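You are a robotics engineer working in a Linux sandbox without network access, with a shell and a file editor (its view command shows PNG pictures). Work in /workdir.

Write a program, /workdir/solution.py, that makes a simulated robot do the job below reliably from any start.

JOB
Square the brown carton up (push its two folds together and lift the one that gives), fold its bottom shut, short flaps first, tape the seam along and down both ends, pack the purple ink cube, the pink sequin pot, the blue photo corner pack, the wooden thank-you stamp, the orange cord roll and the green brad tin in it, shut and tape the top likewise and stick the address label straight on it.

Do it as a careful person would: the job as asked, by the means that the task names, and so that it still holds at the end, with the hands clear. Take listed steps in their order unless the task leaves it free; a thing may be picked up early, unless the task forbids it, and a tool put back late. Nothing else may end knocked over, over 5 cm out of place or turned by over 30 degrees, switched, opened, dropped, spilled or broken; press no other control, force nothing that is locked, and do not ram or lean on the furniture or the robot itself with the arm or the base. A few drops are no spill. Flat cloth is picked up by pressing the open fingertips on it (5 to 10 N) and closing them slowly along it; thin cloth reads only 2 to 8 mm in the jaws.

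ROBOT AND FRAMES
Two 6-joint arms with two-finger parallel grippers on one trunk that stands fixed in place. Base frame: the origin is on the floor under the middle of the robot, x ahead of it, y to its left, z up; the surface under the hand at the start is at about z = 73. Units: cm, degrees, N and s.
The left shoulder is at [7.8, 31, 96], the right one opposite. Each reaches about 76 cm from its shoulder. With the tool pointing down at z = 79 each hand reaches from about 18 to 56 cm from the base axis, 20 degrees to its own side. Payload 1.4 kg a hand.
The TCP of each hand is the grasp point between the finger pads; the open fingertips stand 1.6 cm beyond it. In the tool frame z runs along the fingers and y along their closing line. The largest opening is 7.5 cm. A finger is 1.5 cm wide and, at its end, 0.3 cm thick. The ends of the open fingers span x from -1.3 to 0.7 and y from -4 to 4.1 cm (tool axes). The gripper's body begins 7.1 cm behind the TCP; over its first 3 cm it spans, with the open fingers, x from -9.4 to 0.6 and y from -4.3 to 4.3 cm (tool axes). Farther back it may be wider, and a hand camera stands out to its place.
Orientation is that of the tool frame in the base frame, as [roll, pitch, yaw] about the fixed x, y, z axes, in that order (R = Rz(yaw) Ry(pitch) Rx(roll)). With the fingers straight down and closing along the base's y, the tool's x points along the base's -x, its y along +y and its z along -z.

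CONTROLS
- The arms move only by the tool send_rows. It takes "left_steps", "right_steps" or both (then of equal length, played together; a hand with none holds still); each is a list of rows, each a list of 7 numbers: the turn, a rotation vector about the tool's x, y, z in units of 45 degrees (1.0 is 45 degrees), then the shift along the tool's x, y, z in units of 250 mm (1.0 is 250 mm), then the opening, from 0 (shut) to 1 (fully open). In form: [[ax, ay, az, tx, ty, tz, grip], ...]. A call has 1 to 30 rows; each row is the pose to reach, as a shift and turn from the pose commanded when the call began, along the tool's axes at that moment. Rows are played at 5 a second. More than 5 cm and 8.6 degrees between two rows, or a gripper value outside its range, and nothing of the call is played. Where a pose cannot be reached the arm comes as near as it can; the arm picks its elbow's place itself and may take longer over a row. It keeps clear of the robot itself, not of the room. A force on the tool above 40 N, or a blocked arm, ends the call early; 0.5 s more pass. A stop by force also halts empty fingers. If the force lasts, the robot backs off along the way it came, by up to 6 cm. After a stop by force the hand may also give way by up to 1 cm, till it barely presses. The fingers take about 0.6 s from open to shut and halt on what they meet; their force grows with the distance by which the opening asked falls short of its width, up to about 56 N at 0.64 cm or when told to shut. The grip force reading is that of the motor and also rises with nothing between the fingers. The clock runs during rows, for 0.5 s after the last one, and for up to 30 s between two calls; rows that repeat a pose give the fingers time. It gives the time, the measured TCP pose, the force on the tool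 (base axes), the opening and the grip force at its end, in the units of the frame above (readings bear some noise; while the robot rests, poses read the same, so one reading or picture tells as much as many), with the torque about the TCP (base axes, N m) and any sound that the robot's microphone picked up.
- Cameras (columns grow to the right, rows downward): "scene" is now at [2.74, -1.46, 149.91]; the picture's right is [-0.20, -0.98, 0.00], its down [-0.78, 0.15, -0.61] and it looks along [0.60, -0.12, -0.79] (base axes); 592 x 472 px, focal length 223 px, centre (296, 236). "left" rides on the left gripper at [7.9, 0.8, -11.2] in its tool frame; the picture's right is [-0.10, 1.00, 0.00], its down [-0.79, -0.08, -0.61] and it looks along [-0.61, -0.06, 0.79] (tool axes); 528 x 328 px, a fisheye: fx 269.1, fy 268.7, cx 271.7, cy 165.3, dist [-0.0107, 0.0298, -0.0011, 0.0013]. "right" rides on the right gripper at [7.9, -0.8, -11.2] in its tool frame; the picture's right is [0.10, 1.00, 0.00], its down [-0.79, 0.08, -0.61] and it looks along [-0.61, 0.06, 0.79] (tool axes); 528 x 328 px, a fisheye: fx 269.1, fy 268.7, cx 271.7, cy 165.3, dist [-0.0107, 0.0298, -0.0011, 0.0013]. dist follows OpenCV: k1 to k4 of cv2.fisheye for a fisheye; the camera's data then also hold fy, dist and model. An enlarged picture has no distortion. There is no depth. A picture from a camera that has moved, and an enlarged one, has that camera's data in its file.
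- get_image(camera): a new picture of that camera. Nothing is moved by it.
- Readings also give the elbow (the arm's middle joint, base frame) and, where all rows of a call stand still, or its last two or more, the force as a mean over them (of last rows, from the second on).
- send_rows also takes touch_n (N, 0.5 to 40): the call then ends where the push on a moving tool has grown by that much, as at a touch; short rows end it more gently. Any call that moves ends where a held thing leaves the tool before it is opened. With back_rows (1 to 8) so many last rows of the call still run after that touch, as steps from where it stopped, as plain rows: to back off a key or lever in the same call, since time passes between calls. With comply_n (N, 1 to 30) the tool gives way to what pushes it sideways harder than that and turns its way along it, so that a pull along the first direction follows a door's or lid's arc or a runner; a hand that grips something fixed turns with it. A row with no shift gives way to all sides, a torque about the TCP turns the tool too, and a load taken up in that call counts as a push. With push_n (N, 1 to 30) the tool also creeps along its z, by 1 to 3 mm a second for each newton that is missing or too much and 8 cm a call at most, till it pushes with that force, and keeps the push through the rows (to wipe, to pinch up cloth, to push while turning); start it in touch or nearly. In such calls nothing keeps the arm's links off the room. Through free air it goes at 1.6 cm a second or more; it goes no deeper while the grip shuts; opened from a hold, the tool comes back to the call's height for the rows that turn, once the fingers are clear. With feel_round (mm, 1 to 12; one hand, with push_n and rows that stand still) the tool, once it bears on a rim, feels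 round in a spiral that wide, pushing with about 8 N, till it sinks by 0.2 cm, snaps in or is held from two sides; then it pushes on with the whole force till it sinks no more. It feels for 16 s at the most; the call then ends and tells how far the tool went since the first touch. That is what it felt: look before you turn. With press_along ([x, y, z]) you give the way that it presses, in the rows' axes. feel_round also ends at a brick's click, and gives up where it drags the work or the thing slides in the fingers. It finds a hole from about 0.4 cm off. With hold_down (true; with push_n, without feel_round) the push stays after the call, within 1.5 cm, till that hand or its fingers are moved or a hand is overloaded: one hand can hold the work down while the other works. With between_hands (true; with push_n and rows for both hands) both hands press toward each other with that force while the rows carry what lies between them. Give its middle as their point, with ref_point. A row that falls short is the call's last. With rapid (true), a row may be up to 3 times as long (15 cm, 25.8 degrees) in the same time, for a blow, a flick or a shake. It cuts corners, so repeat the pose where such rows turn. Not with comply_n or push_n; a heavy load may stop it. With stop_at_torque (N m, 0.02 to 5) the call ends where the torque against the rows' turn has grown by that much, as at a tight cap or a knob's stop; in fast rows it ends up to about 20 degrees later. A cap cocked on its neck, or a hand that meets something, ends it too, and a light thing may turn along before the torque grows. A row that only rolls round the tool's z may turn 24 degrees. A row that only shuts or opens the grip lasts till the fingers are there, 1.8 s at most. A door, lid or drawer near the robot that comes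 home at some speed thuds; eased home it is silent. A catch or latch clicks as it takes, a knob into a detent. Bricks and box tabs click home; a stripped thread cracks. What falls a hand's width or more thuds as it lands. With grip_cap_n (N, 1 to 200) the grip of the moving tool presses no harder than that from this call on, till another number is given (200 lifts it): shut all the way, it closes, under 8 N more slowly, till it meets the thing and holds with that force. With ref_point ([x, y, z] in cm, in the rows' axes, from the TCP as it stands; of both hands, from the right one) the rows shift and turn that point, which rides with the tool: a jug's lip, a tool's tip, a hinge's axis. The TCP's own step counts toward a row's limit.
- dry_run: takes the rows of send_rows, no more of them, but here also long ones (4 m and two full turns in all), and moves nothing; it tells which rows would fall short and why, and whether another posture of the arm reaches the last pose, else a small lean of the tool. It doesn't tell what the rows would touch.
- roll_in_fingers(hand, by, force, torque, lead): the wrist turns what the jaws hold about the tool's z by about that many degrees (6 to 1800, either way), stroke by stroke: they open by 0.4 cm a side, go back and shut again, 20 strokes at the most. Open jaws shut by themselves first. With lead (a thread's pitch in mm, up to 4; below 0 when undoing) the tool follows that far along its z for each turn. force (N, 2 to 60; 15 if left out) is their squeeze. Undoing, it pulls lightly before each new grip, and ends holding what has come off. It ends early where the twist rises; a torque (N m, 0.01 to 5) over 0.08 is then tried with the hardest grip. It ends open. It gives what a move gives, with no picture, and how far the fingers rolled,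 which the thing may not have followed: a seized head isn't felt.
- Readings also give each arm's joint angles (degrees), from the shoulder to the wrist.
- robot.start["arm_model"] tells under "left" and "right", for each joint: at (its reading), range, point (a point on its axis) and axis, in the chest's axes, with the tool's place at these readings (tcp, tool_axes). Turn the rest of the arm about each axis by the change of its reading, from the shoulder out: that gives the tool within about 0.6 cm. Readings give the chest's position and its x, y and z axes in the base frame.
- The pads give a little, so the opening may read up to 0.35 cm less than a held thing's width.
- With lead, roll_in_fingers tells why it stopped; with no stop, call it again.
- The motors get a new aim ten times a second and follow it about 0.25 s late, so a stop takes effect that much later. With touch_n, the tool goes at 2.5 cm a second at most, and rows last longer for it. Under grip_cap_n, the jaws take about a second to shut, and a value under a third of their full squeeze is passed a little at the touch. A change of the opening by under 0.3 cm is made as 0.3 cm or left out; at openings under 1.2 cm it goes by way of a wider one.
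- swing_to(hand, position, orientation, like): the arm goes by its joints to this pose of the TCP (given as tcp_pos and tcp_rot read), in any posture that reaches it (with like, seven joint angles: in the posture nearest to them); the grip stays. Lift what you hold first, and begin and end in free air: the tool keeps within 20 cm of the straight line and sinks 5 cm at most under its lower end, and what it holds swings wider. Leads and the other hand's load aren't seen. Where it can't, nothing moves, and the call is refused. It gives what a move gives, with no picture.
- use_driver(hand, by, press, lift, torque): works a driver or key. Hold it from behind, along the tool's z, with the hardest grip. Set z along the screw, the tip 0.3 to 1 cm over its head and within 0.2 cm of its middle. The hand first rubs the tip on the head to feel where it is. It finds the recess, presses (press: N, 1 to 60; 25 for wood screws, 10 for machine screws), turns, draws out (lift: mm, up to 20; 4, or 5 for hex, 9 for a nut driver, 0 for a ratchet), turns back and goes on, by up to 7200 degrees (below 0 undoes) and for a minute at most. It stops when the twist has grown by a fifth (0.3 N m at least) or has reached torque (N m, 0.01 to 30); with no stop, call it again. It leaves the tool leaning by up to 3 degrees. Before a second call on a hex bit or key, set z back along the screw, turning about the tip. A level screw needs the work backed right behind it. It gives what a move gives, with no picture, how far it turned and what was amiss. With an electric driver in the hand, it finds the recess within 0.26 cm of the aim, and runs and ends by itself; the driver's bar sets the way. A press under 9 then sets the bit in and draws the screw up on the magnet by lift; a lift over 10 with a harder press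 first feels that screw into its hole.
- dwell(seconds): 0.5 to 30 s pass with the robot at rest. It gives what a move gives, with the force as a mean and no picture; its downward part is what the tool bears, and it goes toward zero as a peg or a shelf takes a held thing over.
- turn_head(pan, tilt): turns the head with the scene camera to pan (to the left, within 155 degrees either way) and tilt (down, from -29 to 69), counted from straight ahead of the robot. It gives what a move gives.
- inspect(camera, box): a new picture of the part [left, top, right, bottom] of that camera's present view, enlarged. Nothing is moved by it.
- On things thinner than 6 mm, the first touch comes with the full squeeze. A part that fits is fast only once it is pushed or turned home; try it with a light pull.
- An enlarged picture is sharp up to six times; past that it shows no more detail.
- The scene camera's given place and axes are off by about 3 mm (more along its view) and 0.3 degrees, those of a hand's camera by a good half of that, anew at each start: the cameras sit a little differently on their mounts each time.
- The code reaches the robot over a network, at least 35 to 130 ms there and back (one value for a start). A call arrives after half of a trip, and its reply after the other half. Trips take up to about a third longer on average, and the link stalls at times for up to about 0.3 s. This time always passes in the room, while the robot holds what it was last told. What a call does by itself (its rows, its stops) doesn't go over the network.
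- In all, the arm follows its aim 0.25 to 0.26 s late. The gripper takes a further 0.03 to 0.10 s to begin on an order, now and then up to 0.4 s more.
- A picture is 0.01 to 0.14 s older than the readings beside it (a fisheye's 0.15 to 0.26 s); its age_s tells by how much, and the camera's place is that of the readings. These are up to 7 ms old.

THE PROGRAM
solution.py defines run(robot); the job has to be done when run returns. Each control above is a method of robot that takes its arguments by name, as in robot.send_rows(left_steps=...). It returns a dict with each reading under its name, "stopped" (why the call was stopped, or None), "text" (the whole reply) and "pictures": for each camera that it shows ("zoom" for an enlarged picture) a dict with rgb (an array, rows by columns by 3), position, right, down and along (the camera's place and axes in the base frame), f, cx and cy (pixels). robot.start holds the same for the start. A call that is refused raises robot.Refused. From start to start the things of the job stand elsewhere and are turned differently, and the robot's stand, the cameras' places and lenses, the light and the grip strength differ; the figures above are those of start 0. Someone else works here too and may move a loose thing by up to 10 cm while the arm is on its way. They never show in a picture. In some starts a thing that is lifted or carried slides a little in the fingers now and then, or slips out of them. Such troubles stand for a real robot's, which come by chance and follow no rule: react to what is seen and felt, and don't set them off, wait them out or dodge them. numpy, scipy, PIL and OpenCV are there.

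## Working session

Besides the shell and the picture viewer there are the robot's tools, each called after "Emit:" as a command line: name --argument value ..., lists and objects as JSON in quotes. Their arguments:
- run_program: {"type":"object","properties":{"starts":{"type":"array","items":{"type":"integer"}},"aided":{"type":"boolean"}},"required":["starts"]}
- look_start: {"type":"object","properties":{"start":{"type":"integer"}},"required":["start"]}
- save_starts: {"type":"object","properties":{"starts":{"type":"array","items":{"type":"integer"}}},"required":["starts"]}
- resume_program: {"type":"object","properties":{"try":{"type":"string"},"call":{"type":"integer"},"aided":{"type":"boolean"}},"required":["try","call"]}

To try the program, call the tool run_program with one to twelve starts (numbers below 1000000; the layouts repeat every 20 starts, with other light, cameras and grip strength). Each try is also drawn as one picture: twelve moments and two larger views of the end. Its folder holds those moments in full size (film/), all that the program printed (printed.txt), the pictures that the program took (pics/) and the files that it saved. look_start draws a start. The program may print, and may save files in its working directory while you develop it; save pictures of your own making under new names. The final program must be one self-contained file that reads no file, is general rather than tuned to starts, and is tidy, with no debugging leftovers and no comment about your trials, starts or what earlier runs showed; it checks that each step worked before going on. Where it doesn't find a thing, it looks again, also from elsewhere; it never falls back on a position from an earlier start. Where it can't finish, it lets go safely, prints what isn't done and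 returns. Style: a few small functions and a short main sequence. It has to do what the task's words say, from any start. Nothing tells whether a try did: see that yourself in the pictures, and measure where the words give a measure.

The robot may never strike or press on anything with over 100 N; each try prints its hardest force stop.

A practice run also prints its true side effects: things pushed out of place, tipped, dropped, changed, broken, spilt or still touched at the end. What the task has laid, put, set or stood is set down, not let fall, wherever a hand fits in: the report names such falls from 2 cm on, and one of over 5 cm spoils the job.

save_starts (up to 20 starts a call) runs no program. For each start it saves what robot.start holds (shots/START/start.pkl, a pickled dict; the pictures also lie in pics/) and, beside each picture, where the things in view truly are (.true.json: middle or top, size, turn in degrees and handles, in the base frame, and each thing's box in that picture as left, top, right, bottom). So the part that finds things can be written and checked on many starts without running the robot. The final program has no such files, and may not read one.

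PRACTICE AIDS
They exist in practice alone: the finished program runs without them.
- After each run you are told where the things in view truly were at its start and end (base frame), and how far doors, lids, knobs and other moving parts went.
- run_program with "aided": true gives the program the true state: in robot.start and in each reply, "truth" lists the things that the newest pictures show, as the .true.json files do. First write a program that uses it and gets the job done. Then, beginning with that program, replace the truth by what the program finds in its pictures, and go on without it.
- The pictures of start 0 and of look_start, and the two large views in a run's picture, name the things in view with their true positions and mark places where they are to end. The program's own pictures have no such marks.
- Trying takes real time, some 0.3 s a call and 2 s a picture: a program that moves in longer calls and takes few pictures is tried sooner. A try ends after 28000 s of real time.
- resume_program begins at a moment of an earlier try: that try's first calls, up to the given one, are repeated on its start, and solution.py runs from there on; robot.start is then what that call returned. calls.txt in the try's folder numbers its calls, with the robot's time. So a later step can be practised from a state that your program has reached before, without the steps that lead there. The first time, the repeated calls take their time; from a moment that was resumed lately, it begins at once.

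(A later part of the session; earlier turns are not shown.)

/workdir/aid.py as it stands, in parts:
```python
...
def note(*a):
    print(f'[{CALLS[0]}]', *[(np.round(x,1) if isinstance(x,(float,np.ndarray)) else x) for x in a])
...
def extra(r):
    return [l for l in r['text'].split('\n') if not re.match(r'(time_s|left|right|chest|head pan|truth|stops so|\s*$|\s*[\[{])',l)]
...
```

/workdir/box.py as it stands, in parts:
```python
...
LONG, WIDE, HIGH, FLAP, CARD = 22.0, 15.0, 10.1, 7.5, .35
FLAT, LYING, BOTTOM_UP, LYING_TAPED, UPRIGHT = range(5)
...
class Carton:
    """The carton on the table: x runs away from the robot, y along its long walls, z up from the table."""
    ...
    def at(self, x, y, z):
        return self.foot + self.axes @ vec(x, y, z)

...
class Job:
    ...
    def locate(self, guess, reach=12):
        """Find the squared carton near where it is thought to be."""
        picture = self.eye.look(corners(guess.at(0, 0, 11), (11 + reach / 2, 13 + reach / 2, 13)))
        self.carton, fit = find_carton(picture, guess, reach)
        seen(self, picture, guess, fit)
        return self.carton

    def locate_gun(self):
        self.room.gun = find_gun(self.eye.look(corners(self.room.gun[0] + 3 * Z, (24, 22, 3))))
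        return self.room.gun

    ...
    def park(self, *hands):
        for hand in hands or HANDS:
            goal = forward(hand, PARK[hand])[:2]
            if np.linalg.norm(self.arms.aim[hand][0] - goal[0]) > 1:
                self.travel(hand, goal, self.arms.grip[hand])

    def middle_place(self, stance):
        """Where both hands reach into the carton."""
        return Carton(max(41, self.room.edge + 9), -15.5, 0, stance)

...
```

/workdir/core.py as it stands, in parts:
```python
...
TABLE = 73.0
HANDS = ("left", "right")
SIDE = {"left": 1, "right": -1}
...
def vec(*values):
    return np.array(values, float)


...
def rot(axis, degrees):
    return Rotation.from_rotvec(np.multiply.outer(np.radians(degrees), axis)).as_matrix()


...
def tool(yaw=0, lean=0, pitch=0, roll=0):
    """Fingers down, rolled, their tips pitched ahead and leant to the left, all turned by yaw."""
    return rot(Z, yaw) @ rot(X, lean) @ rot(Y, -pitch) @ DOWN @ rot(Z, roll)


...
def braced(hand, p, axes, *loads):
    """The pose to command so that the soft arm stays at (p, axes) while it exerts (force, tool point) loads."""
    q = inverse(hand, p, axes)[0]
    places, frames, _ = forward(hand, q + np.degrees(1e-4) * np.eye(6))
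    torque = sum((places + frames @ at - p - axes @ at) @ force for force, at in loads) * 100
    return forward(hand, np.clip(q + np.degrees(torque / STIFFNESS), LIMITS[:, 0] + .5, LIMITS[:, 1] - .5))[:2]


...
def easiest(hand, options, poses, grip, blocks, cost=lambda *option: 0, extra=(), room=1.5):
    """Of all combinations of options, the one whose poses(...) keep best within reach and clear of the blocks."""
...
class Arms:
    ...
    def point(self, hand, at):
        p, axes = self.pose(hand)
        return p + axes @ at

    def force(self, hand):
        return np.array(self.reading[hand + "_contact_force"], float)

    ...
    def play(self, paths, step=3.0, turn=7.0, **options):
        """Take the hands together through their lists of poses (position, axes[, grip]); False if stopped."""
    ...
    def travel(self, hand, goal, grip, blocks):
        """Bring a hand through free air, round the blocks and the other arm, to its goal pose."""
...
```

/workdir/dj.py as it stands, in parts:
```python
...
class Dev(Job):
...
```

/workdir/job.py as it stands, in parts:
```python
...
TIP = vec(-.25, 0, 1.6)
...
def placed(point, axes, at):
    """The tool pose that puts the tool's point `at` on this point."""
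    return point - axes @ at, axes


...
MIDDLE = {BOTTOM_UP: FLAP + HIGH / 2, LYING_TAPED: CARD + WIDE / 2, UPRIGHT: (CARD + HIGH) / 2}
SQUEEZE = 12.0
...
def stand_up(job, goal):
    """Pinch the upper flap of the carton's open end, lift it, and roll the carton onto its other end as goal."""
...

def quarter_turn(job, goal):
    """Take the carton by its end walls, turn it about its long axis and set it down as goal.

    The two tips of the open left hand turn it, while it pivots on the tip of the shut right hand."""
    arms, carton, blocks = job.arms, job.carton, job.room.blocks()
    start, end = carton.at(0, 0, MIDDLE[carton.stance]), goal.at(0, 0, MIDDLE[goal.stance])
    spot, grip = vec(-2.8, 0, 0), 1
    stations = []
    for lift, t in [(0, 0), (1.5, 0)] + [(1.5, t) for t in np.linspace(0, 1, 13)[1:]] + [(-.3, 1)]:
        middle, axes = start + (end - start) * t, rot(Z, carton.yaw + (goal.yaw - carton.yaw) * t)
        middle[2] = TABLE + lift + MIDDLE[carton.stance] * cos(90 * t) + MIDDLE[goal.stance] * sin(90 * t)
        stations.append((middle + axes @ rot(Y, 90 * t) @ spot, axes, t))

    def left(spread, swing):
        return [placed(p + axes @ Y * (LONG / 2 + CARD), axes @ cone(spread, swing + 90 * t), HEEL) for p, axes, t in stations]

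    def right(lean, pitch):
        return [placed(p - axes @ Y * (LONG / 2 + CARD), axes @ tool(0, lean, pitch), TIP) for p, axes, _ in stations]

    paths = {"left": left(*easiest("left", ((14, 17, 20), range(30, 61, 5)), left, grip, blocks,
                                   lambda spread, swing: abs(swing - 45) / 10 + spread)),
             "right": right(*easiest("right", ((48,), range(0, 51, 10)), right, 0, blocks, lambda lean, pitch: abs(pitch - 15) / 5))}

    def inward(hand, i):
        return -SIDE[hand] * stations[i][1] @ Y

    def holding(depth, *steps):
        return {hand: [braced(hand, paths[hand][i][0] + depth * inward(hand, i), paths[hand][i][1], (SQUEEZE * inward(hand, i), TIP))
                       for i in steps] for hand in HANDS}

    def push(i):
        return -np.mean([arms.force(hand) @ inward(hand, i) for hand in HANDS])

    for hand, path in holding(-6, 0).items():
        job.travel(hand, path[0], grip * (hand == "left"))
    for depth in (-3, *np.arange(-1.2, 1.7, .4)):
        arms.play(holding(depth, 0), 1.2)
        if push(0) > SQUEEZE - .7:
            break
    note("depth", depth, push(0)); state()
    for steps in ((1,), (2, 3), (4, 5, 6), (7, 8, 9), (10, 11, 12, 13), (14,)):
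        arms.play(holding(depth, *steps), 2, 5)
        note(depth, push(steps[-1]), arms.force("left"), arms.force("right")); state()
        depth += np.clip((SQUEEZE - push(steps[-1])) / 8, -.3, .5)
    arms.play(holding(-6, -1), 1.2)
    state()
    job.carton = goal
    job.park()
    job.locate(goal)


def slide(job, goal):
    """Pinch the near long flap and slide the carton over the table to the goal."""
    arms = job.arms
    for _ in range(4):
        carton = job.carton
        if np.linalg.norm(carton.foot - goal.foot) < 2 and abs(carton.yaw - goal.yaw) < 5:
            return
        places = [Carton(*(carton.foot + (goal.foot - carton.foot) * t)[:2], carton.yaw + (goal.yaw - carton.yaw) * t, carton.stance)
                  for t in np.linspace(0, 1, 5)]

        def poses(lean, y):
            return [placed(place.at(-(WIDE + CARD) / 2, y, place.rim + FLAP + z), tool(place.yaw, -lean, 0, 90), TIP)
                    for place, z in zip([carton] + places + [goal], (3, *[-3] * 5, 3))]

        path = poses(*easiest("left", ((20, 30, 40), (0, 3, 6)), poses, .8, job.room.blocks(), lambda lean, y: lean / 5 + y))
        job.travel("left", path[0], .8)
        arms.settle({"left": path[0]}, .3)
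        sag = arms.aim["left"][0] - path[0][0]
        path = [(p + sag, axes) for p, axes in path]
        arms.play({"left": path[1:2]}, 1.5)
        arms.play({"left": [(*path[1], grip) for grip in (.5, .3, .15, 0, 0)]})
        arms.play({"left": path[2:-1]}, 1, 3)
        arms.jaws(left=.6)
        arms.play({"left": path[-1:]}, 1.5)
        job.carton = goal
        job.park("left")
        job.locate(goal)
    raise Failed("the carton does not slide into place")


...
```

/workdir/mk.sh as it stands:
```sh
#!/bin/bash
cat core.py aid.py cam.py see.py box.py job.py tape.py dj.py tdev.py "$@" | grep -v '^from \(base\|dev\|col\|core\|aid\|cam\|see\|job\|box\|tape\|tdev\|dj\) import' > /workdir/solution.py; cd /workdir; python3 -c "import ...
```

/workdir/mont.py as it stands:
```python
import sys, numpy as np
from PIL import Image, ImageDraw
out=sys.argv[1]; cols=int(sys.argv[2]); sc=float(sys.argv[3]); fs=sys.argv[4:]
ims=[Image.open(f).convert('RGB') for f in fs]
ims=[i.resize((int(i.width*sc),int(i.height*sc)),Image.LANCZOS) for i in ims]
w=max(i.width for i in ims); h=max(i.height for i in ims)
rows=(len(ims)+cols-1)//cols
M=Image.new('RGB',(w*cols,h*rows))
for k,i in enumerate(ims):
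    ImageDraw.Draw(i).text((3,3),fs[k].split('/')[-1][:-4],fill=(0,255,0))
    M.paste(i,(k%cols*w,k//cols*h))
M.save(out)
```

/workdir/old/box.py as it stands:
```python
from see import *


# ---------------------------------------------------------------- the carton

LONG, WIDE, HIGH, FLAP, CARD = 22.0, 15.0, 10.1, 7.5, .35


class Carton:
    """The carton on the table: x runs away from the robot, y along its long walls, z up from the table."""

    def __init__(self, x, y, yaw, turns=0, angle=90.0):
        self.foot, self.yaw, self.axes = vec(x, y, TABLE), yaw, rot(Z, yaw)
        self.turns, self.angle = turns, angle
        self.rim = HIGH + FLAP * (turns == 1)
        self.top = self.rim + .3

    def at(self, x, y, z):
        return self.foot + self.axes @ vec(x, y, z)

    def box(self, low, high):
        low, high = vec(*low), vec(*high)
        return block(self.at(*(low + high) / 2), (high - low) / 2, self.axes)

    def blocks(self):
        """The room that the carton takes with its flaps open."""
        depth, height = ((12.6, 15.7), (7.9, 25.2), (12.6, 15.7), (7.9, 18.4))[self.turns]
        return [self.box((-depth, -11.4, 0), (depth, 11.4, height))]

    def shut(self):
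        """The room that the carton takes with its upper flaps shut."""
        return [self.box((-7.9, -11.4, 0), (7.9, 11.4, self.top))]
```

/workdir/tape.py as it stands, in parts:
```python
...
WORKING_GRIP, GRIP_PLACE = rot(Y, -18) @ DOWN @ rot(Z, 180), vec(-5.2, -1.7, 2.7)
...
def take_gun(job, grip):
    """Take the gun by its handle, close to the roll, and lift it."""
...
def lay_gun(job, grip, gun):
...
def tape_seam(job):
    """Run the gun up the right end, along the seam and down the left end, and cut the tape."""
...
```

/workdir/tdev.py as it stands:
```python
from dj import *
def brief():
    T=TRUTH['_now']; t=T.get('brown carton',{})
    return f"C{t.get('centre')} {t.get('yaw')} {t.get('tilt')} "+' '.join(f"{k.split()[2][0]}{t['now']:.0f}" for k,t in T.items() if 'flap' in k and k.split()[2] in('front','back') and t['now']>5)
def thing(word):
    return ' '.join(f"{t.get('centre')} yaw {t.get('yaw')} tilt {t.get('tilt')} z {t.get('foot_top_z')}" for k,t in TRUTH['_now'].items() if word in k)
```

View /tmp/m.png

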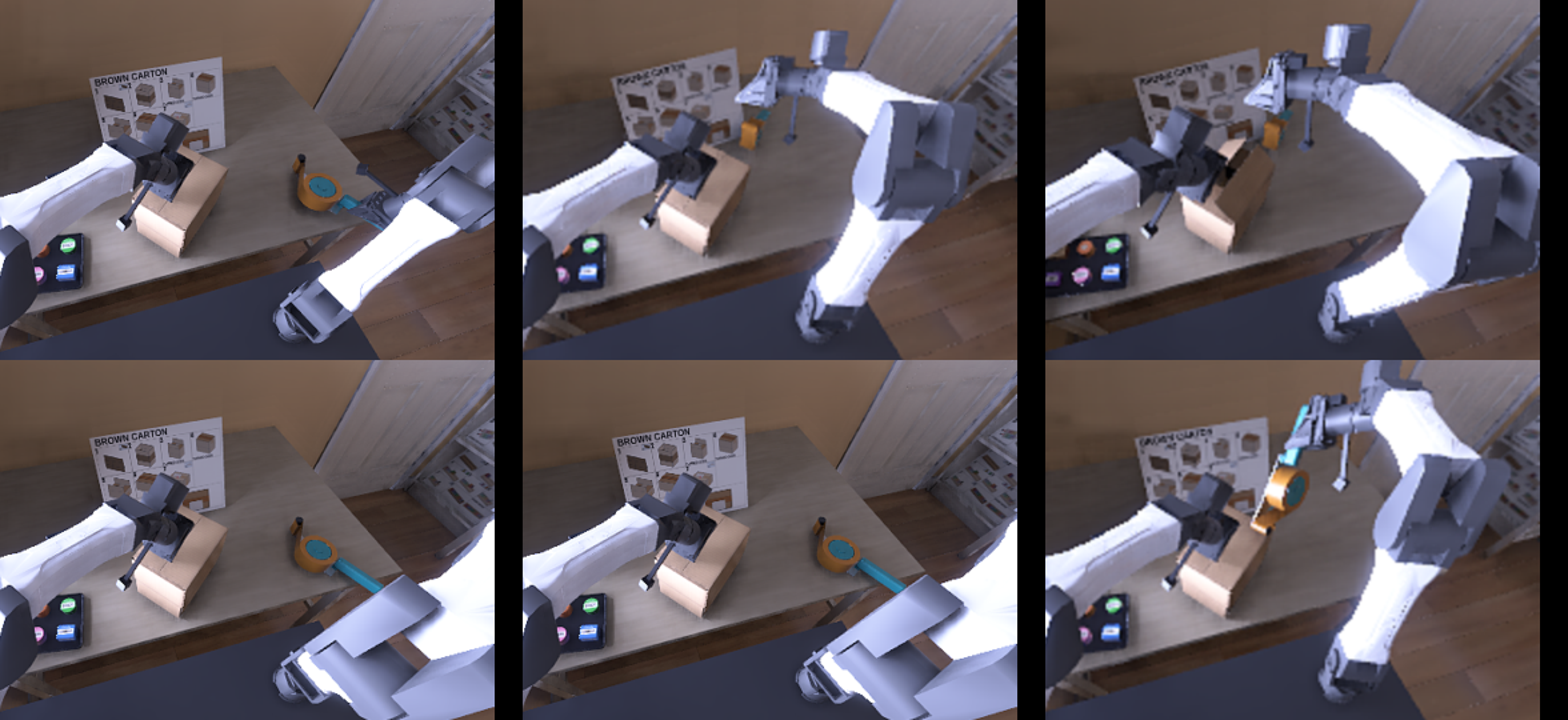

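```bash
cd /workdir
cat > t1.py <<'E'
from tdev import *
def run(robot):
    job=Dev(robot,'076',139); job.locate(job.carton,2); stand=job.room.gun
    take_gun(job,WORKING_GRIP); note('GUN')
    tape_seam(job)
    lay_gun(job,WORKING_GRIP,stand); job.park(); note('LAID'); job.locate(job.carton); note(job.room.gun,job.locate_gun())
    c=job.carton
    quarter_turn(job,Carton(c.foot[0]+1,c.foot[1]-1,10,LYING_TAPED)); note('TURNED')
    stand_up(job,job.middle_place(UPRIGHT)); note('UPRIGHT')
E
./mk.sh t1.py
```

```text
(no output)
```

Emit:
resume_program --try "076_start1" --call 139 --aided true

```text
start 1: the program ran to its end; ended at 460 s after 101 calls; force stops 0; side effects: none; picture: runs/080_start1/film.png
truly, at the start (base frame, cm): brown carton middle [41.7, -12.7, 73.2], turned -106.0 degrees; purple ink cube middle [35.2, 30.9, 74.6], turned -102.0 degrees; brown carton inside top [37.4, -11.5, 80.8], turned -106.0 degrees; pink sequin pot middle [34.1, 23.4, 74.8], turned -97.0 degrees; blue photo corner pack middle [33.0, 15.9, 74.7], turned -101.0 degrees; wooden thank-you stamp middle [42.7, 29.8, 74.7], turned -96.0 degrees; orange cord roll middle [41.6, 22.3, 74.9], turned -100.0 degrees; green brad tin middle [40.5, 14.8, 74.5], turned -95.0 degrees; address label middle [55.6, 11.2, 80.5], turned -80.0 degrees; brown carton left bottom flap middle [34.5, -7.0, 73.8], turned to 0.0 degrees (shut 90.0, open 0.0); brown carton front bottom flap middle [33.2, -10.2, 73.2], turned to 0.0 degrees (shut 90.0, open 0.0); brown carton left wall middle [42.7, -9.3, 73.8], turned to 2.0 degrees (shut 90.0, open 0.0); brown carton back bottom flap middle [29.0, -24.6, 74.1], turned to 0.0 degrees (shut 90.0, open 0.0); supplies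 tray middle [37.9, 22.8, 73.5], turned -98.0 degrees; brown carton back wall middle [37.5, -27.1, 74.1], turned to 178.0 degrees (shut 90.0, open 0.0); brown carton left top flap middle [50.8, -11.7, 73.8], turned to 0.0 degrees (shut 90.0, open 0.0)
truly, at the end (base frame, cm): brown carton middle [50.5, -18.4, 85.6], turned -105.0 degrees; purple ink cube middle [35.2, 30.9, 74.6], turned -102.0 degrees; brown carton inside top [57.9, -20.4, 90.1], turned -105.0 degrees; pink sequin pot middle [34.1, 23.4, 74.8], turned -97.0 degrees; blue photo corner pack middle [33.0, 15.9, 74.7], turned -101.0 degrees; wooden thank-you stamp middle [42.7, 29.8, 74.7], turned -96.0 degrees; orange cord roll middle [41.6, 22.3, 74.9], turned -100.0 degrees; green brad tin middle [40.5, 14.8, 74.5], turned -95.0 degrees; address label middle [55.6, 11.2, 80.5], turned -80.0 degrees; supplies tray middle [37.9, 22.8, 73.5], turned -98.0 degrees; teal tape gun middle [34.6, -62.8, 75.9], turned 27.0 degrees
truly, parts that move: brown carton left bottom flap turns from 90 (shut) to 0 (open) degrees: 0 at the start, 0 to 93.1 on the way, 90.9 at the end; brown carton front bottom flap turns from 90 (shut) to 0 (open) degrees: 0 at the start, 0 to 90.5 on the way, 90.4 at the end; brown carton left wall turns from 90 (shut) to 0 (open) degrees: 2 at the start, 2 to 89 on the way, 88.9 at the end; brown carton back bottom flap turns from 90 (shut) to 0 (open) degrees: 0 at the start, 0 to 90.4 on the way, 90.3 at the end; brown carton back wall turns from 90 (shut) to 0 (open) degrees: 178 at the start, 91 to 178 on the way, 91.1 at the end; brown carton left top flap turns from 90 (shut) to 0 (open) degrees: 0 at the start, -1 to 0 on the way, -0.1 at the end; brown carton back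 top flap turns from 90 (shut) to 0 (open) degrees: 0.1 at the start, -0.3 to 9.3 on the way, 0.2 at the end; brown carton front top flap turns from 90 (shut) to 0 (open) degrees: 4.9 at the start, -2.1 to 4.9 on the way, -0.8 at the end
4 -0.3  0.5]
[216] (array([ 33.8, -64. ,  73. ]), array([[ 0.91, -0.42,  0.  ],
       [ 0.42,  0.91,  0.  ],
       [ 0.  ,  0.  ,  1.  ]])) (array([ 33.97, -63.18,  73.  ]), array([[ 0.91, -0.42,  0.  ],
       [ 0.42,  0.91,  0.  ],
       [ 0.  ,  0.  ,  1.  ]]))
[216] easiest left (20, 55) margin 22.0 gap 1.5
[216] easiest right (48, 50) margin 23.0 gap 9.8
[217] TIGHT way right 0.9 23
[220] depth -1.2 14.0
[220]  C[37.0, -22.8, 85.6] yaw-47 tilt90 lbf=92 fbf=90 bbf=90 C[74.7, -21.8, 86.3] yaw-90 tilt0 w 89.0
[221] -1.2 8.8 [-4.9  4.7 -0.5] [ 7.4 -7.8 -1.5]
[221]  C[37.0, -22.4, 86.1] yaw-49 tilt89 lbf=92 fbf=90 bbf=90 C[74.7, -21.8, 86.3] yaw-90 tilt0 w 88.9
[222] -0.8 9.8 [-4.9  6.3 -0.9] [ 7.5 -9.  -1.6]
[222]  C[37.2, -21.4, 89.0] yaw-57 tilt103 lbf=92 fbf=90 bbf=90 C[74.7, -21.8, 86.3] yaw-90 tilt0 w 88.9
[223] -0.5 8.8 [-1.6  9.6  0.3] [ 3.2 -7.8 -1.9]
[223]  C[39.0, -18.9, 92.0] yaw-75 tilt121 lbf=92 fbf=90 bbf=90 C[74.7, -21.8, 86.3] yaw-90 tilt0 w 88.9
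[224] -0.1 12.9 [-2.8 13.2  4. ] [  1.8 -12.7  -0.8]
[224]  C[41.4, -17.9, 90.9] yaw-91 tilt119 lbf=92 fbf=90 bbf=90 btf=9 C[74.7, -21.8, 86.3] yaw-90 tilt0 w 88.9
[225] -0.2 12.2 [-1.1 11.2  5.9] [ -1.4 -13.6   1.2]
[225]  C[41.2, -18.8, 85.8] yaw-94 tilt90 lbf=91 fbf=90 ftf=-2 bbf=90 btf=2 C[74.7, -21.8, 86.3] yaw-90 tilt0 w 88.9
[226] -0.3 11.0 [ 0.8 10.4  6.5] [ -2.  -12.4   4. ]
[226]  C[41.2, -18.8, 85.6] yaw-94 tilt90 lbf=91 fbf=90 bbf=90 w 88.9
[227]  C[40.3, -17.9, 85.6] yaw-95 tilt90 lbf=91 fbf=90 bbf=90 w 88.9
[230]  C[40.3, -17.9, 85.6] yaw-95 tilt90 rbf=91 fbf=90 w 88.9
[230] carton [ 51.9 -19.5] -5.1 skew 1.6 [  3. -16.   1.   6.] fit 72.2 moved [  8.7   0.1 -15.1] err [11.6 -1.6 -0.1]
[230] TURNED
[230] easiest left (40, 20, 0) margin 27.0 gap 4.6
[233] 0.0
[233]  C[44.2, -18.7, 85.6] yaw-95 tilt90 fbf=90 lbf=91 rbf=91 bbf=90 w 88.9
[234] [ 0.9 -0.4 -1.7]
[234]  C[44.2, -18.7, 85.6] yaw-95 tilt90 fbf=90 lbf=91 rbf=91 bbf=90 w 88.9
[235] [-2.8  1.  -1. ]
[235]  C[44.2, -18.7, 85.6] yaw-95 tilt90 fbf=90 lbf=91 bbf=90 rbf=91 w 88.9
[236] [-0.5  1.2  0.7]
[236]  C[44.2, -18.7, 85.6] yaw-95 tilt90 fbf=90 lbf=91 bbf=90 rbf=91 w 88.9
[237] [-4.3  2.9  0.7]
[237]  C[48.4, -18.7, 85.6] yaw-102 tilt90 fbf=90 lbf=91 bbf=90 rbf=91 w 88.9
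[238]  C[50.5, -18.4, 85.6] yaw-105 tilt90 fbf=90 lbf=91 bbf=90 rbf=91 w 88.9
[240]  C[50.5, -18.4, 85.6] yaw-105 tilt90 w 90.0
[240] carton [ 57.6 -20.4] -17.6 skew 2.5 [-2.  2.  2. -3.] fit 65.8 moved [ 16.6  -4.9 -17.6] err [14.5 -4.  -2.6]
[240] UPRIGHT
```

```bash
cd /workdir && cut -c1-130 runs/080_start1/printed.txt | grep -c rip;  cut -c1-130 runs/080_start1/printed.txt | sed -n '52,72p'; python3 mont.py /tmp/m.png 3 .8 $(ls runs/080_start1/pics/*.png | tail -4) runs/080_start1/film/0[678]*.png
```

```text
18
[198] 12.6 -2.8 err [ 0.1 -1.1  0. ] true [ 0.1 12.5 -3.1] F [1. 4. 1.] C[36.7, -23.2, 85.6] -49.0 90 b9
[199] 12.6 -3.5 err [ 0.1 -1.1  0. ] true [ 0.1 12.5 -3.8] F [-0.  5.  2.] C[36.7, -23.2, 85.6] -49.0 90 b9
[200] 12.6 -4.2 err [ 0.1 -1.1  0. ] true [ 0.1 12.5 -4.5] F [0. 7. 1.] heard: rip C[36.7, -23.2, 85.6] -49.0 90 b9
[201] 12.6 -4.9 err [ 0.1 -1.1  0.1] true [ 0.1 12.5 -5.1] F [-0.  6.  2.] C[36.7, -23.2, 85.6] -49.0 90 b9
[202] 12.6 -4.9 err [ 0.1 -1.2  0.1] true [ 0.1 12.6 -5.2] F [ 0.  6. -1.] heard: snap C[36.8, -23.3, 85.6] -49.0 90 b9
[203] 13.1 -4.9 err [ 0.7 -0.  -0.5] true [ 0.8 13.9 -5.7] F [ 1.  1. -0.] C[36.8, -23.3, 85.6] -49.0 90 b9
[204] 15.6 -4.9 err [ 0.3 -0.  -0.2] true [ 0.4 16.3 -5.4] F [-1. -2. -1.] C[36.8, -23.3, 85.6] -49.0 90 b9
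[205] 15.6 4 err [ 0.3  0.1 -0.2] true [ 0.3 16.5  3.5] F [-0. -0. -1.] C[36.8, -23.3, 85.6] -49.0 90 b9
[206] TIGHT way right -0.2 0
[214] LAID
[215]  C[36.8, -23.3, 85.6] yaw-49 tilt90 fbf=90 ftf=2 rbf=92 w 90.0
[215] carton [ 42.2 -18.6] 41.5 skew -1.1 [117.  95. 100. 106.] fit 78.3 moved [ 0.2 -0.3  0.2] err [-0.4 -0.3  0.5]
[216] (array([ 33.8, -64. ,  73. ]), array([[ 0.91, -0.42,  0.  ],
       [ 0.42,  0.91,  0.  ],
       [ 0.  ,  0.  ,  1.  ]])) (array([ 33.97, -63.18,  73.  ]), array([[ 0.91, -0.42,  0.  ],
       [ 0.42,  0.91,  0.  ],
       [ 0.  ,  0.  ,  1.  ]]))
[216] easiest left (20, 55) margin 22.0 gap 1.5
[216] easiest right (48, 50) margin 23.0 gap 9.8
[217] TIGHT way right 0.9 23
[220] depth -1.2 14.0
```

View /tmp/m.png

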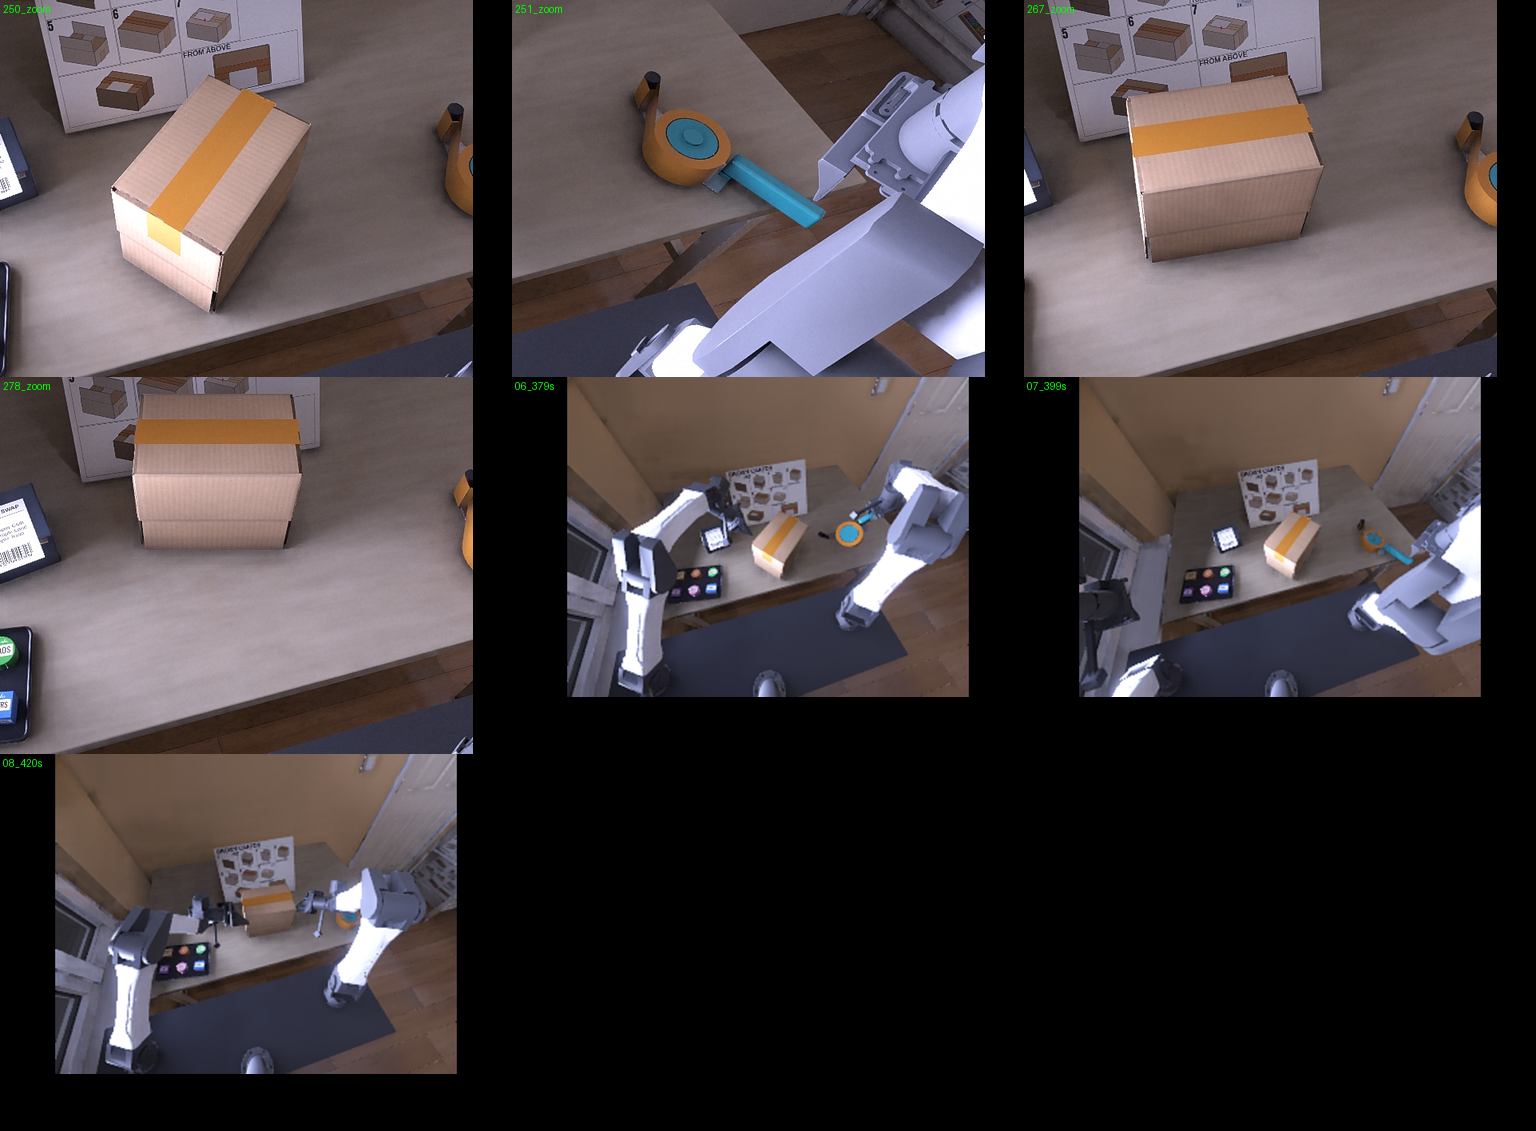

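```bash
cd /workdir && python3 - <<'E'
s=open('job.py').read()
a=s.index('def quarter_turn'); b=s.index('def slide')
s=s[:a]+'''def quarter_turn(job, goal):
    """Take the taped carton between two fingertips, off its middle, so that it swings over as it is lifted."""
    arms, carton, blocks = job.arms, job.carton, job.room.blocks()
    spot = vec(-5.3, 0, .9) if carton.stance == BOTTOM_UP else vec(-3, 0, 0)
    start, end = carton.at(*spot + MIDDLE[carton.stance] * Z), goal.at(*rot(Y, 90) @ spot + MIDDLE[goal.stance] * Z)
    top = TABLE + np.hypot(start[2] - TABLE, end[2] - TABLE) + 1.2
    heights = start[2], start[2] + 1.5, top - 1.5, top, top, top - 1.5, end[2] + 1.5, end[2] - .2
    stations = [((start + (end - start) * t) * (1, 1, 0) + height * Z, rot(Z, carton.yaw + (goal.yaw - carton.yaw) * turned))
                for height, t, turned in zip(heights, (0, 0, .1, .2, .5, .7, .9, 1), (0, 0, .2, .5, 1, 1, 1, 1))]

    def holding(hand, depth, lean, pitch):
        return [placed(p + axes @ Y * SIDE[hand] * (LONG / 2 + CARD - depth), axes @ tool(0, -SIDE[hand] * lean, pitch), TIP)
                for p, axes in stations]

    slants = {hand: easiest(hand, ((45, 55, 65), range(-20, 51, 10)), lambda *slant: holding(hand, 0, *slant) + holding(hand, -4, *slant),
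                            0, blocks, lambda lean, pitch: abs(pitch) / 3 + abs(lean - 55) / 5) for hand in HANDS}

    def squeezing(depth, i):
        return {hand: [braced(hand, *holding(hand, depth, *slants[hand])[i], (-SIDE[hand] * SQUEEZE * stations[i][1] @ Y, TIP))] for hand in HANDS}

    def push(i):
        return (arms.force("left") - arms.force("right")) @ stations[i][1] @ Y / 2

    apart = {hand: holding(hand, -2, *slants[hand])[0] for hand in HANDS}
    for hand in HANDS:
        job.travel(hand, holding(hand, -4, *slants[hand])[0], 0)
    arms.play({hand: [apart[hand]] for hand in HANDS}, 1.5)
    note(arms.point("left", TIP) - start, arms.point("right", TIP) - start)
    for depth in np.arange(-1.5, 1.7, .5):
        arms.play(squeezing(depth, 0), 1, 3)
        note(depth, push(0), arms.force("left"), arms.force("right"), (arms.point("left", TIP) - start) @ carton.axes, (arms.point("right", TIP) - start) @ carton.axes, brief())
        if push(0) > SQUEEZE - 1:
            break
    for i in range(1, len(stations)):
        arms.play(squeezing(depth, i), 1, 3)
        note(depth, push(i), arms.force("left"), arms.force("right"), *[(arms.point(h, TIP) - stations[i][0]) @ stations[i][1] for h in HANDS], brief(), *extra(arms.reading))
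        depth += np.clip((SQUEEZE - push(i)) / 10, -.3, .4)
    arms.play({hand: holding(hand, -4, *slants[hand])[-1:] for hand in HANDS}, 1, 3)
    job.carton = goal
    job.park()
    job.locate(goal)


'''+s[b:]
open('job.py','w').write(s)
E
cat > t1.py <<'E'
from tdev import *
def run(robot):
    job=Dev(robot,'080',216)
    c=job.carton
    quarter_turn(job,Carton(c.foot[0]+1,c.foot[1]-1,10,LYING_TAPED)); note('TURNED')
    quarter_turn(job,Carton(43,-22,-5,UPRIGHT)); note('UPRIGHT')
E
./mk.sh t1.py
```

```text
(no output)
```

Emit:
resume_program --try "080_start1" --call 216 --aided true

```text
start 1: the program ran to its end; ended at 471 s after 32 calls; force stops 0; side effects: none; picture: runs/081_start1/film.png
truly, at the start (base frame, cm): brown carton middle [41.7, -12.7, 73.2], turned -106.0 degrees; purple ink cube middle [35.2, 30.9, 74.6], turned -102.0 degrees; brown carton inside top [37.4, -11.5, 80.8], turned -106.0 degrees; pink sequin pot middle [34.1, 23.4, 74.8], turned -97.0 degrees; blue photo corner pack middle [33.0, 15.9, 74.7], turned -101.0 degrees; wooden thank-you stamp middle [42.7, 29.8, 74.7], turned -96.0 degrees; orange cord roll middle [41.6, 22.3, 74.9], turned -100.0 degrees; green brad tin middle [40.5, 14.8, 74.5], turned -95.0 degrees; address label middle [55.6, 11.2, 80.5], turned -80.0 degrees; brown carton left bottom flap middle [34.5, -7.0, 73.8], turned to 0.0 degrees (shut 90.0, open 0.0); brown carton front bottom flap middle [33.2, -10.2, 73.2], turned to 0.0 degrees (shut 90.0, open 0.0); brown carton left wall middle [42.7, -9.3, 73.8], turned to 2.0 degrees (shut 90.0, open 0.0); brown carton back bottom flap middle [29.0, -24.6, 74.1], turned to 0.0 degrees (shut 90.0, open 0.0); supplies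 tray middle [37.9, 22.8, 73.5], turned -98.0 degrees; brown carton back wall middle [37.5, -27.1, 74.1], turned to 178.0 degrees (shut 90.0, open 0.0); brown carton left top flap middle [50.8, -11.7, 73.8], turned to 0.0 degrees (shut 90.0, open 0.0)
truly, at the end (base frame, cm): brown carton middle [50.7, -22.7, 86.6], turned -95.0 degrees; purple ink cube middle [35.2, 30.9, 74.6], turned -102.0 degrees; brown carton inside top [47.4, -22.4, 78.4], turned -95.0 degrees; pink sequin pot middle [34.1, 23.4, 74.8], turned -97.0 degrees; blue photo corner pack middle [33.0, 15.9, 74.7], turned -101.0 degrees; wooden thank-you stamp middle [42.7, 29.8, 74.7], turned -96.0 degrees; orange cord roll middle [41.6, 22.3, 74.9], turned -100.0 degrees; green brad tin middle [40.5, 14.8, 74.5], turned -95.0 degrees; address label middle [55.6, 11.2, 80.5], turned -80.0 degrees; brown carton right top flap middle [38.5, -32.6, 88.6], turned to 0.0 degrees (shut 90.0, open 0.0); supplies tray middle [37.9, 22.8, 73.5], turned -98.0 degrees; teal tape gun middle [35.6, -62.7, 75.9], turned 27.0 degrees; brown carton back top flap middle [33.3, -20.6, 84.2], turned to 0.7 degrees (shut 90.0, open 0.0); brown carton right wall middle [43.7, -33.1, 81.9], turned to 92.0 degrees (shut 90.0, open 0.0); brown carton front top flap middle [45.2, -22.2, 93.6], turned to 0.9 degrees (shut 90.0, open 0.0)
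truly, parts that move: brown carton left bottom flap turns from 90 (shut) to 0 (open) degrees: 0 at the start, 0 to 91.6 on the way, 88.6 at the end; brown carton front bottom flap turns from 90 (shut) to 0 (open) degrees: 0 at the start, 0 to 90.4 on the way, 52.5 at the end; brown carton left wall turns from 90 (shut) to 0 (open) degrees: 2 at the start, 2 to 92.4 on the way, 92 at the end; brown carton back bottom flap turns from 90 (shut) to 0 (open) degrees: 0 at the start, 0 to 90.4 on the way, 52 at the end; brown carton back wall turns from 90 (shut) to 0 (open) degrees: 178 at the start, 87.5 to 178 on the way, 88 at the end; brown carton left top flap turns from 90 (shut) to 0 (open) degrees: 0 at the start, 0 to 0 on the way, -0 at the end; brown carton back top flap turns from 90 (shut) to 0 (open) degrees: 0.1 at the start, -1 to 1 on the way, 0.7 at the end; brown carton front top flap turns from 90 (shut) to 0 (open) degrees: 4.9 at the start, 0.5 to 4.9 on the way, 0.9 at the end
.3 -7.6 -1.7] [ 0.5 11.4  1.5] [ -0.2 -11.5  -0.3] C[36.6, -23.1, 90.9] -53.0 112 f53 b53
[223] -0.8 10.8 [-4.7 10.2 -0.8] [ 4.2 -9.4 -0.3] [ 0.5 11.5  1.2] [ -0.1 -11.3  -0.1] C[37.2, -22.3, 93.1] -62.0 131 f53 b53
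[224] -0.7 11.5 [-3.2 11.1  0.6] [  2.4 -11.3  -1. ] [ 0.3 11.7  0.5] [ -0.4 -11.1  -0.1] C[39.1, -20.6, 93.9] -78.0 159 f53 b52
[225] -0.7 9.7 [-2.5 10.3  0.7] [ 0.1 -9.  -0.2] [ 0.1 11.7  0.4] [ -0.6 -11.   -0.1] C[40.1, -20.0, 92.4] -78.0 160 f53 b52
[226] -0.4 11.6 [-4.  12.8  0.7] [ 0.9 -9.9  3.3] [ 0.2 11.6  0.2] [ -0.4 -11.1   0.1] C[42.0, -19.4, 89.1] -78.0 177 f53 b52
[227] -0.4 13.0 [-3.6 13.5  2.3] [ -0.2 -12.4   5.9] [ 0.  11.6  0.4] [ -0.1 -11.    0.6] C[42.4, -19.2, 88.6] -79.0 179 f53 b52
[231]  C[41.9, -18.9, 88.5] yaw-80 tilt180 w 88.4
[231] carton [ 41.6 -19.4] 9.6 skew 1.6 [-7.  9. -0.  3.] fit 82.4 moved [-1.6  0.2 -0.4] err [-0.3 -0.5 -0.4]
[231] TURNED
[231] easiest left (55, 0) margin 39.0 gap 3.1
[231] easiest right (45, 10) margin 17.0 gap 9.7
[234] [-2.4 13.1  0.1] [  2.1 -13.3  -0.1]
[235] -1.5 7.0 [-2.3  7.7  0.1] [ 1.  -5.9 -0.4] [ 0.6 11.6  1.6] [ -0.6 -10.9   1.2] C[42.3, -18.8, 88.5] -84.0 180 f53 b52
[236] -1.0 9.2 [-1.4  8.8  0.4] [ 2.5 -9.3 -0.6] [ 0.5 11.3  1.5] [ -0.6 -11.    0.7] C[42.3, -19.3, 88.5] -84.0 180 f53 b52
[237] -0.5 14.2 [-2.9 13.9  2.5] [  2.6 -14.    3.4] [ 0.4 11.1  1.1] [ -0.5 -11.    0.6] C[42.3, -19.5, 88.5] -84.0 180 f53 b52
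[238] -0.5 9.4 [ 0.5  9.8 -2. ] [ 1.7 -9.  -0.5] [ 0.3 11.2  0.7] [ -0.3 -11.    0.2] C[43.1, -19.4, 89.0] -83.0 174 f53 b52
[239] -0.2 12.0 [-2.1 12.   0.1] [  0.6 -11.8  -1.8] [ 0.4 11.2  0.2] [ -0.3 -10.9   0.1] C[44.7, -19.7, 89.3] -86.0 164 f53 b52
[240] -0.2 10.8 [-2.8 10.6 -0.1] [  2.2 -10.9  -1.6] [ 0.4 11.2  0.4] [ -0.4 -10.9  -0. ] C[46.9, -20.2, 88.5] -89.0 143 f53 b52
[241] -0.1 11.1 [-2.  10.7  1.3] [  0.7 -11.8  -0.4] [-0.  10.9  0.5] [ -0.4 -11.1  -0.3] C[48.4, -21.9, 87.9] -95.0 138 f53 b52
[242] -0.0 12.1 [ 0.2 13.6  3.5] [ -3.6 -10.4   1.8] [-0.  11.   0.7] [ -0.7 -10.9   0. ] C[49.0, -22.2, 87.7] -96.0 136 b52 f53
[243] -0.0 12.0 [-1.6 13.6  1. ] [ -2.9 -10.4   3. ] [ 0.1 11.1  0.5] [ -0.7 -10.9   0.1] C[50.1, -22.7, 87.1] -96.0 131 b52 f52
[244] -0.0 12.3 [-0.6 13.3  2.9] [ -2.4 -11.3   3.9] [ 0.1 11.1  0.6] [ -0.6 -10.8   0.2] C[50.8, -22.9, 86.6] -96.0 128 b52 f52
[248]  C[50.7, -22.7, 86.6] yaw-95 tilt128 w 92.0
[248] carton [ 51.9 -24.1] -18.1 skew -0.2 [-1.  6. -0. 11.] fit 59.5 moved [  8.9  -2.1 -13.1] err [  8.8  -2.1 -13.1]
[248] UPRIGHT
```

```bash
cd /workdir && head -8 runs/081_start1/printed.txt | cut -c1-200; python3 mont.py /tmp/m.png 4 .65 runs/081_start1/film/0[02346789]*.png
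```

```text
[216] easiest left (55, 0) margin 21.0 gap 3.6
[216] easiest right (45, 50) margin 14.0 gap 10.5
[219] [-8.9 10.1  0.2] [  8.9 -10.   -0.2]
[220] -1.5 11.0 [-7.1  8.7  2. ] [ 6.5 -8.7  1.7] [ 0.2 11.6  1.8] [ -0.2 -11.4   0.3] C[36.1, -23.3, 85.7] -48.0 90 f53 b53
[221] -1.5 8.1 [-5.1  6.8 -2.8] [ 5.3 -5.6 -1. ] [ 0.2 11.5  1.7] [ -0.1 -11.6   0. ] C[36.2, -23.4, 87.1] -47.0 95 f53 b53
[222] -1.1 9.3 [-4.9  7.3 -1. ] [ 6.3 -7.6 -1.7] [ 0.5 11.4  1.5] [ -0.2 -11.5  -0.3] C[36.6, -23.1, 90.9] -53.0 112 f53 b53
[223] -0.8 10.8 [-4.7 10.2 -0.8] [ 4.2 -9.4 -0.3] [ 0.5 11.5  1.2] [ -0.1 -11.3  -0.1] C[37.2, -22.3, 93.1] -62.0 131 f53 b53
[224] -0.7 11.5 [-3.2 11.1  0.6] [  2.4 -11.3  -1. ] [ 0.3 11.7  0.5] [ -0.4 -11.1  -0.1] C[39.1, -20.6, 93.9] -78.0 159 f53 b52
```

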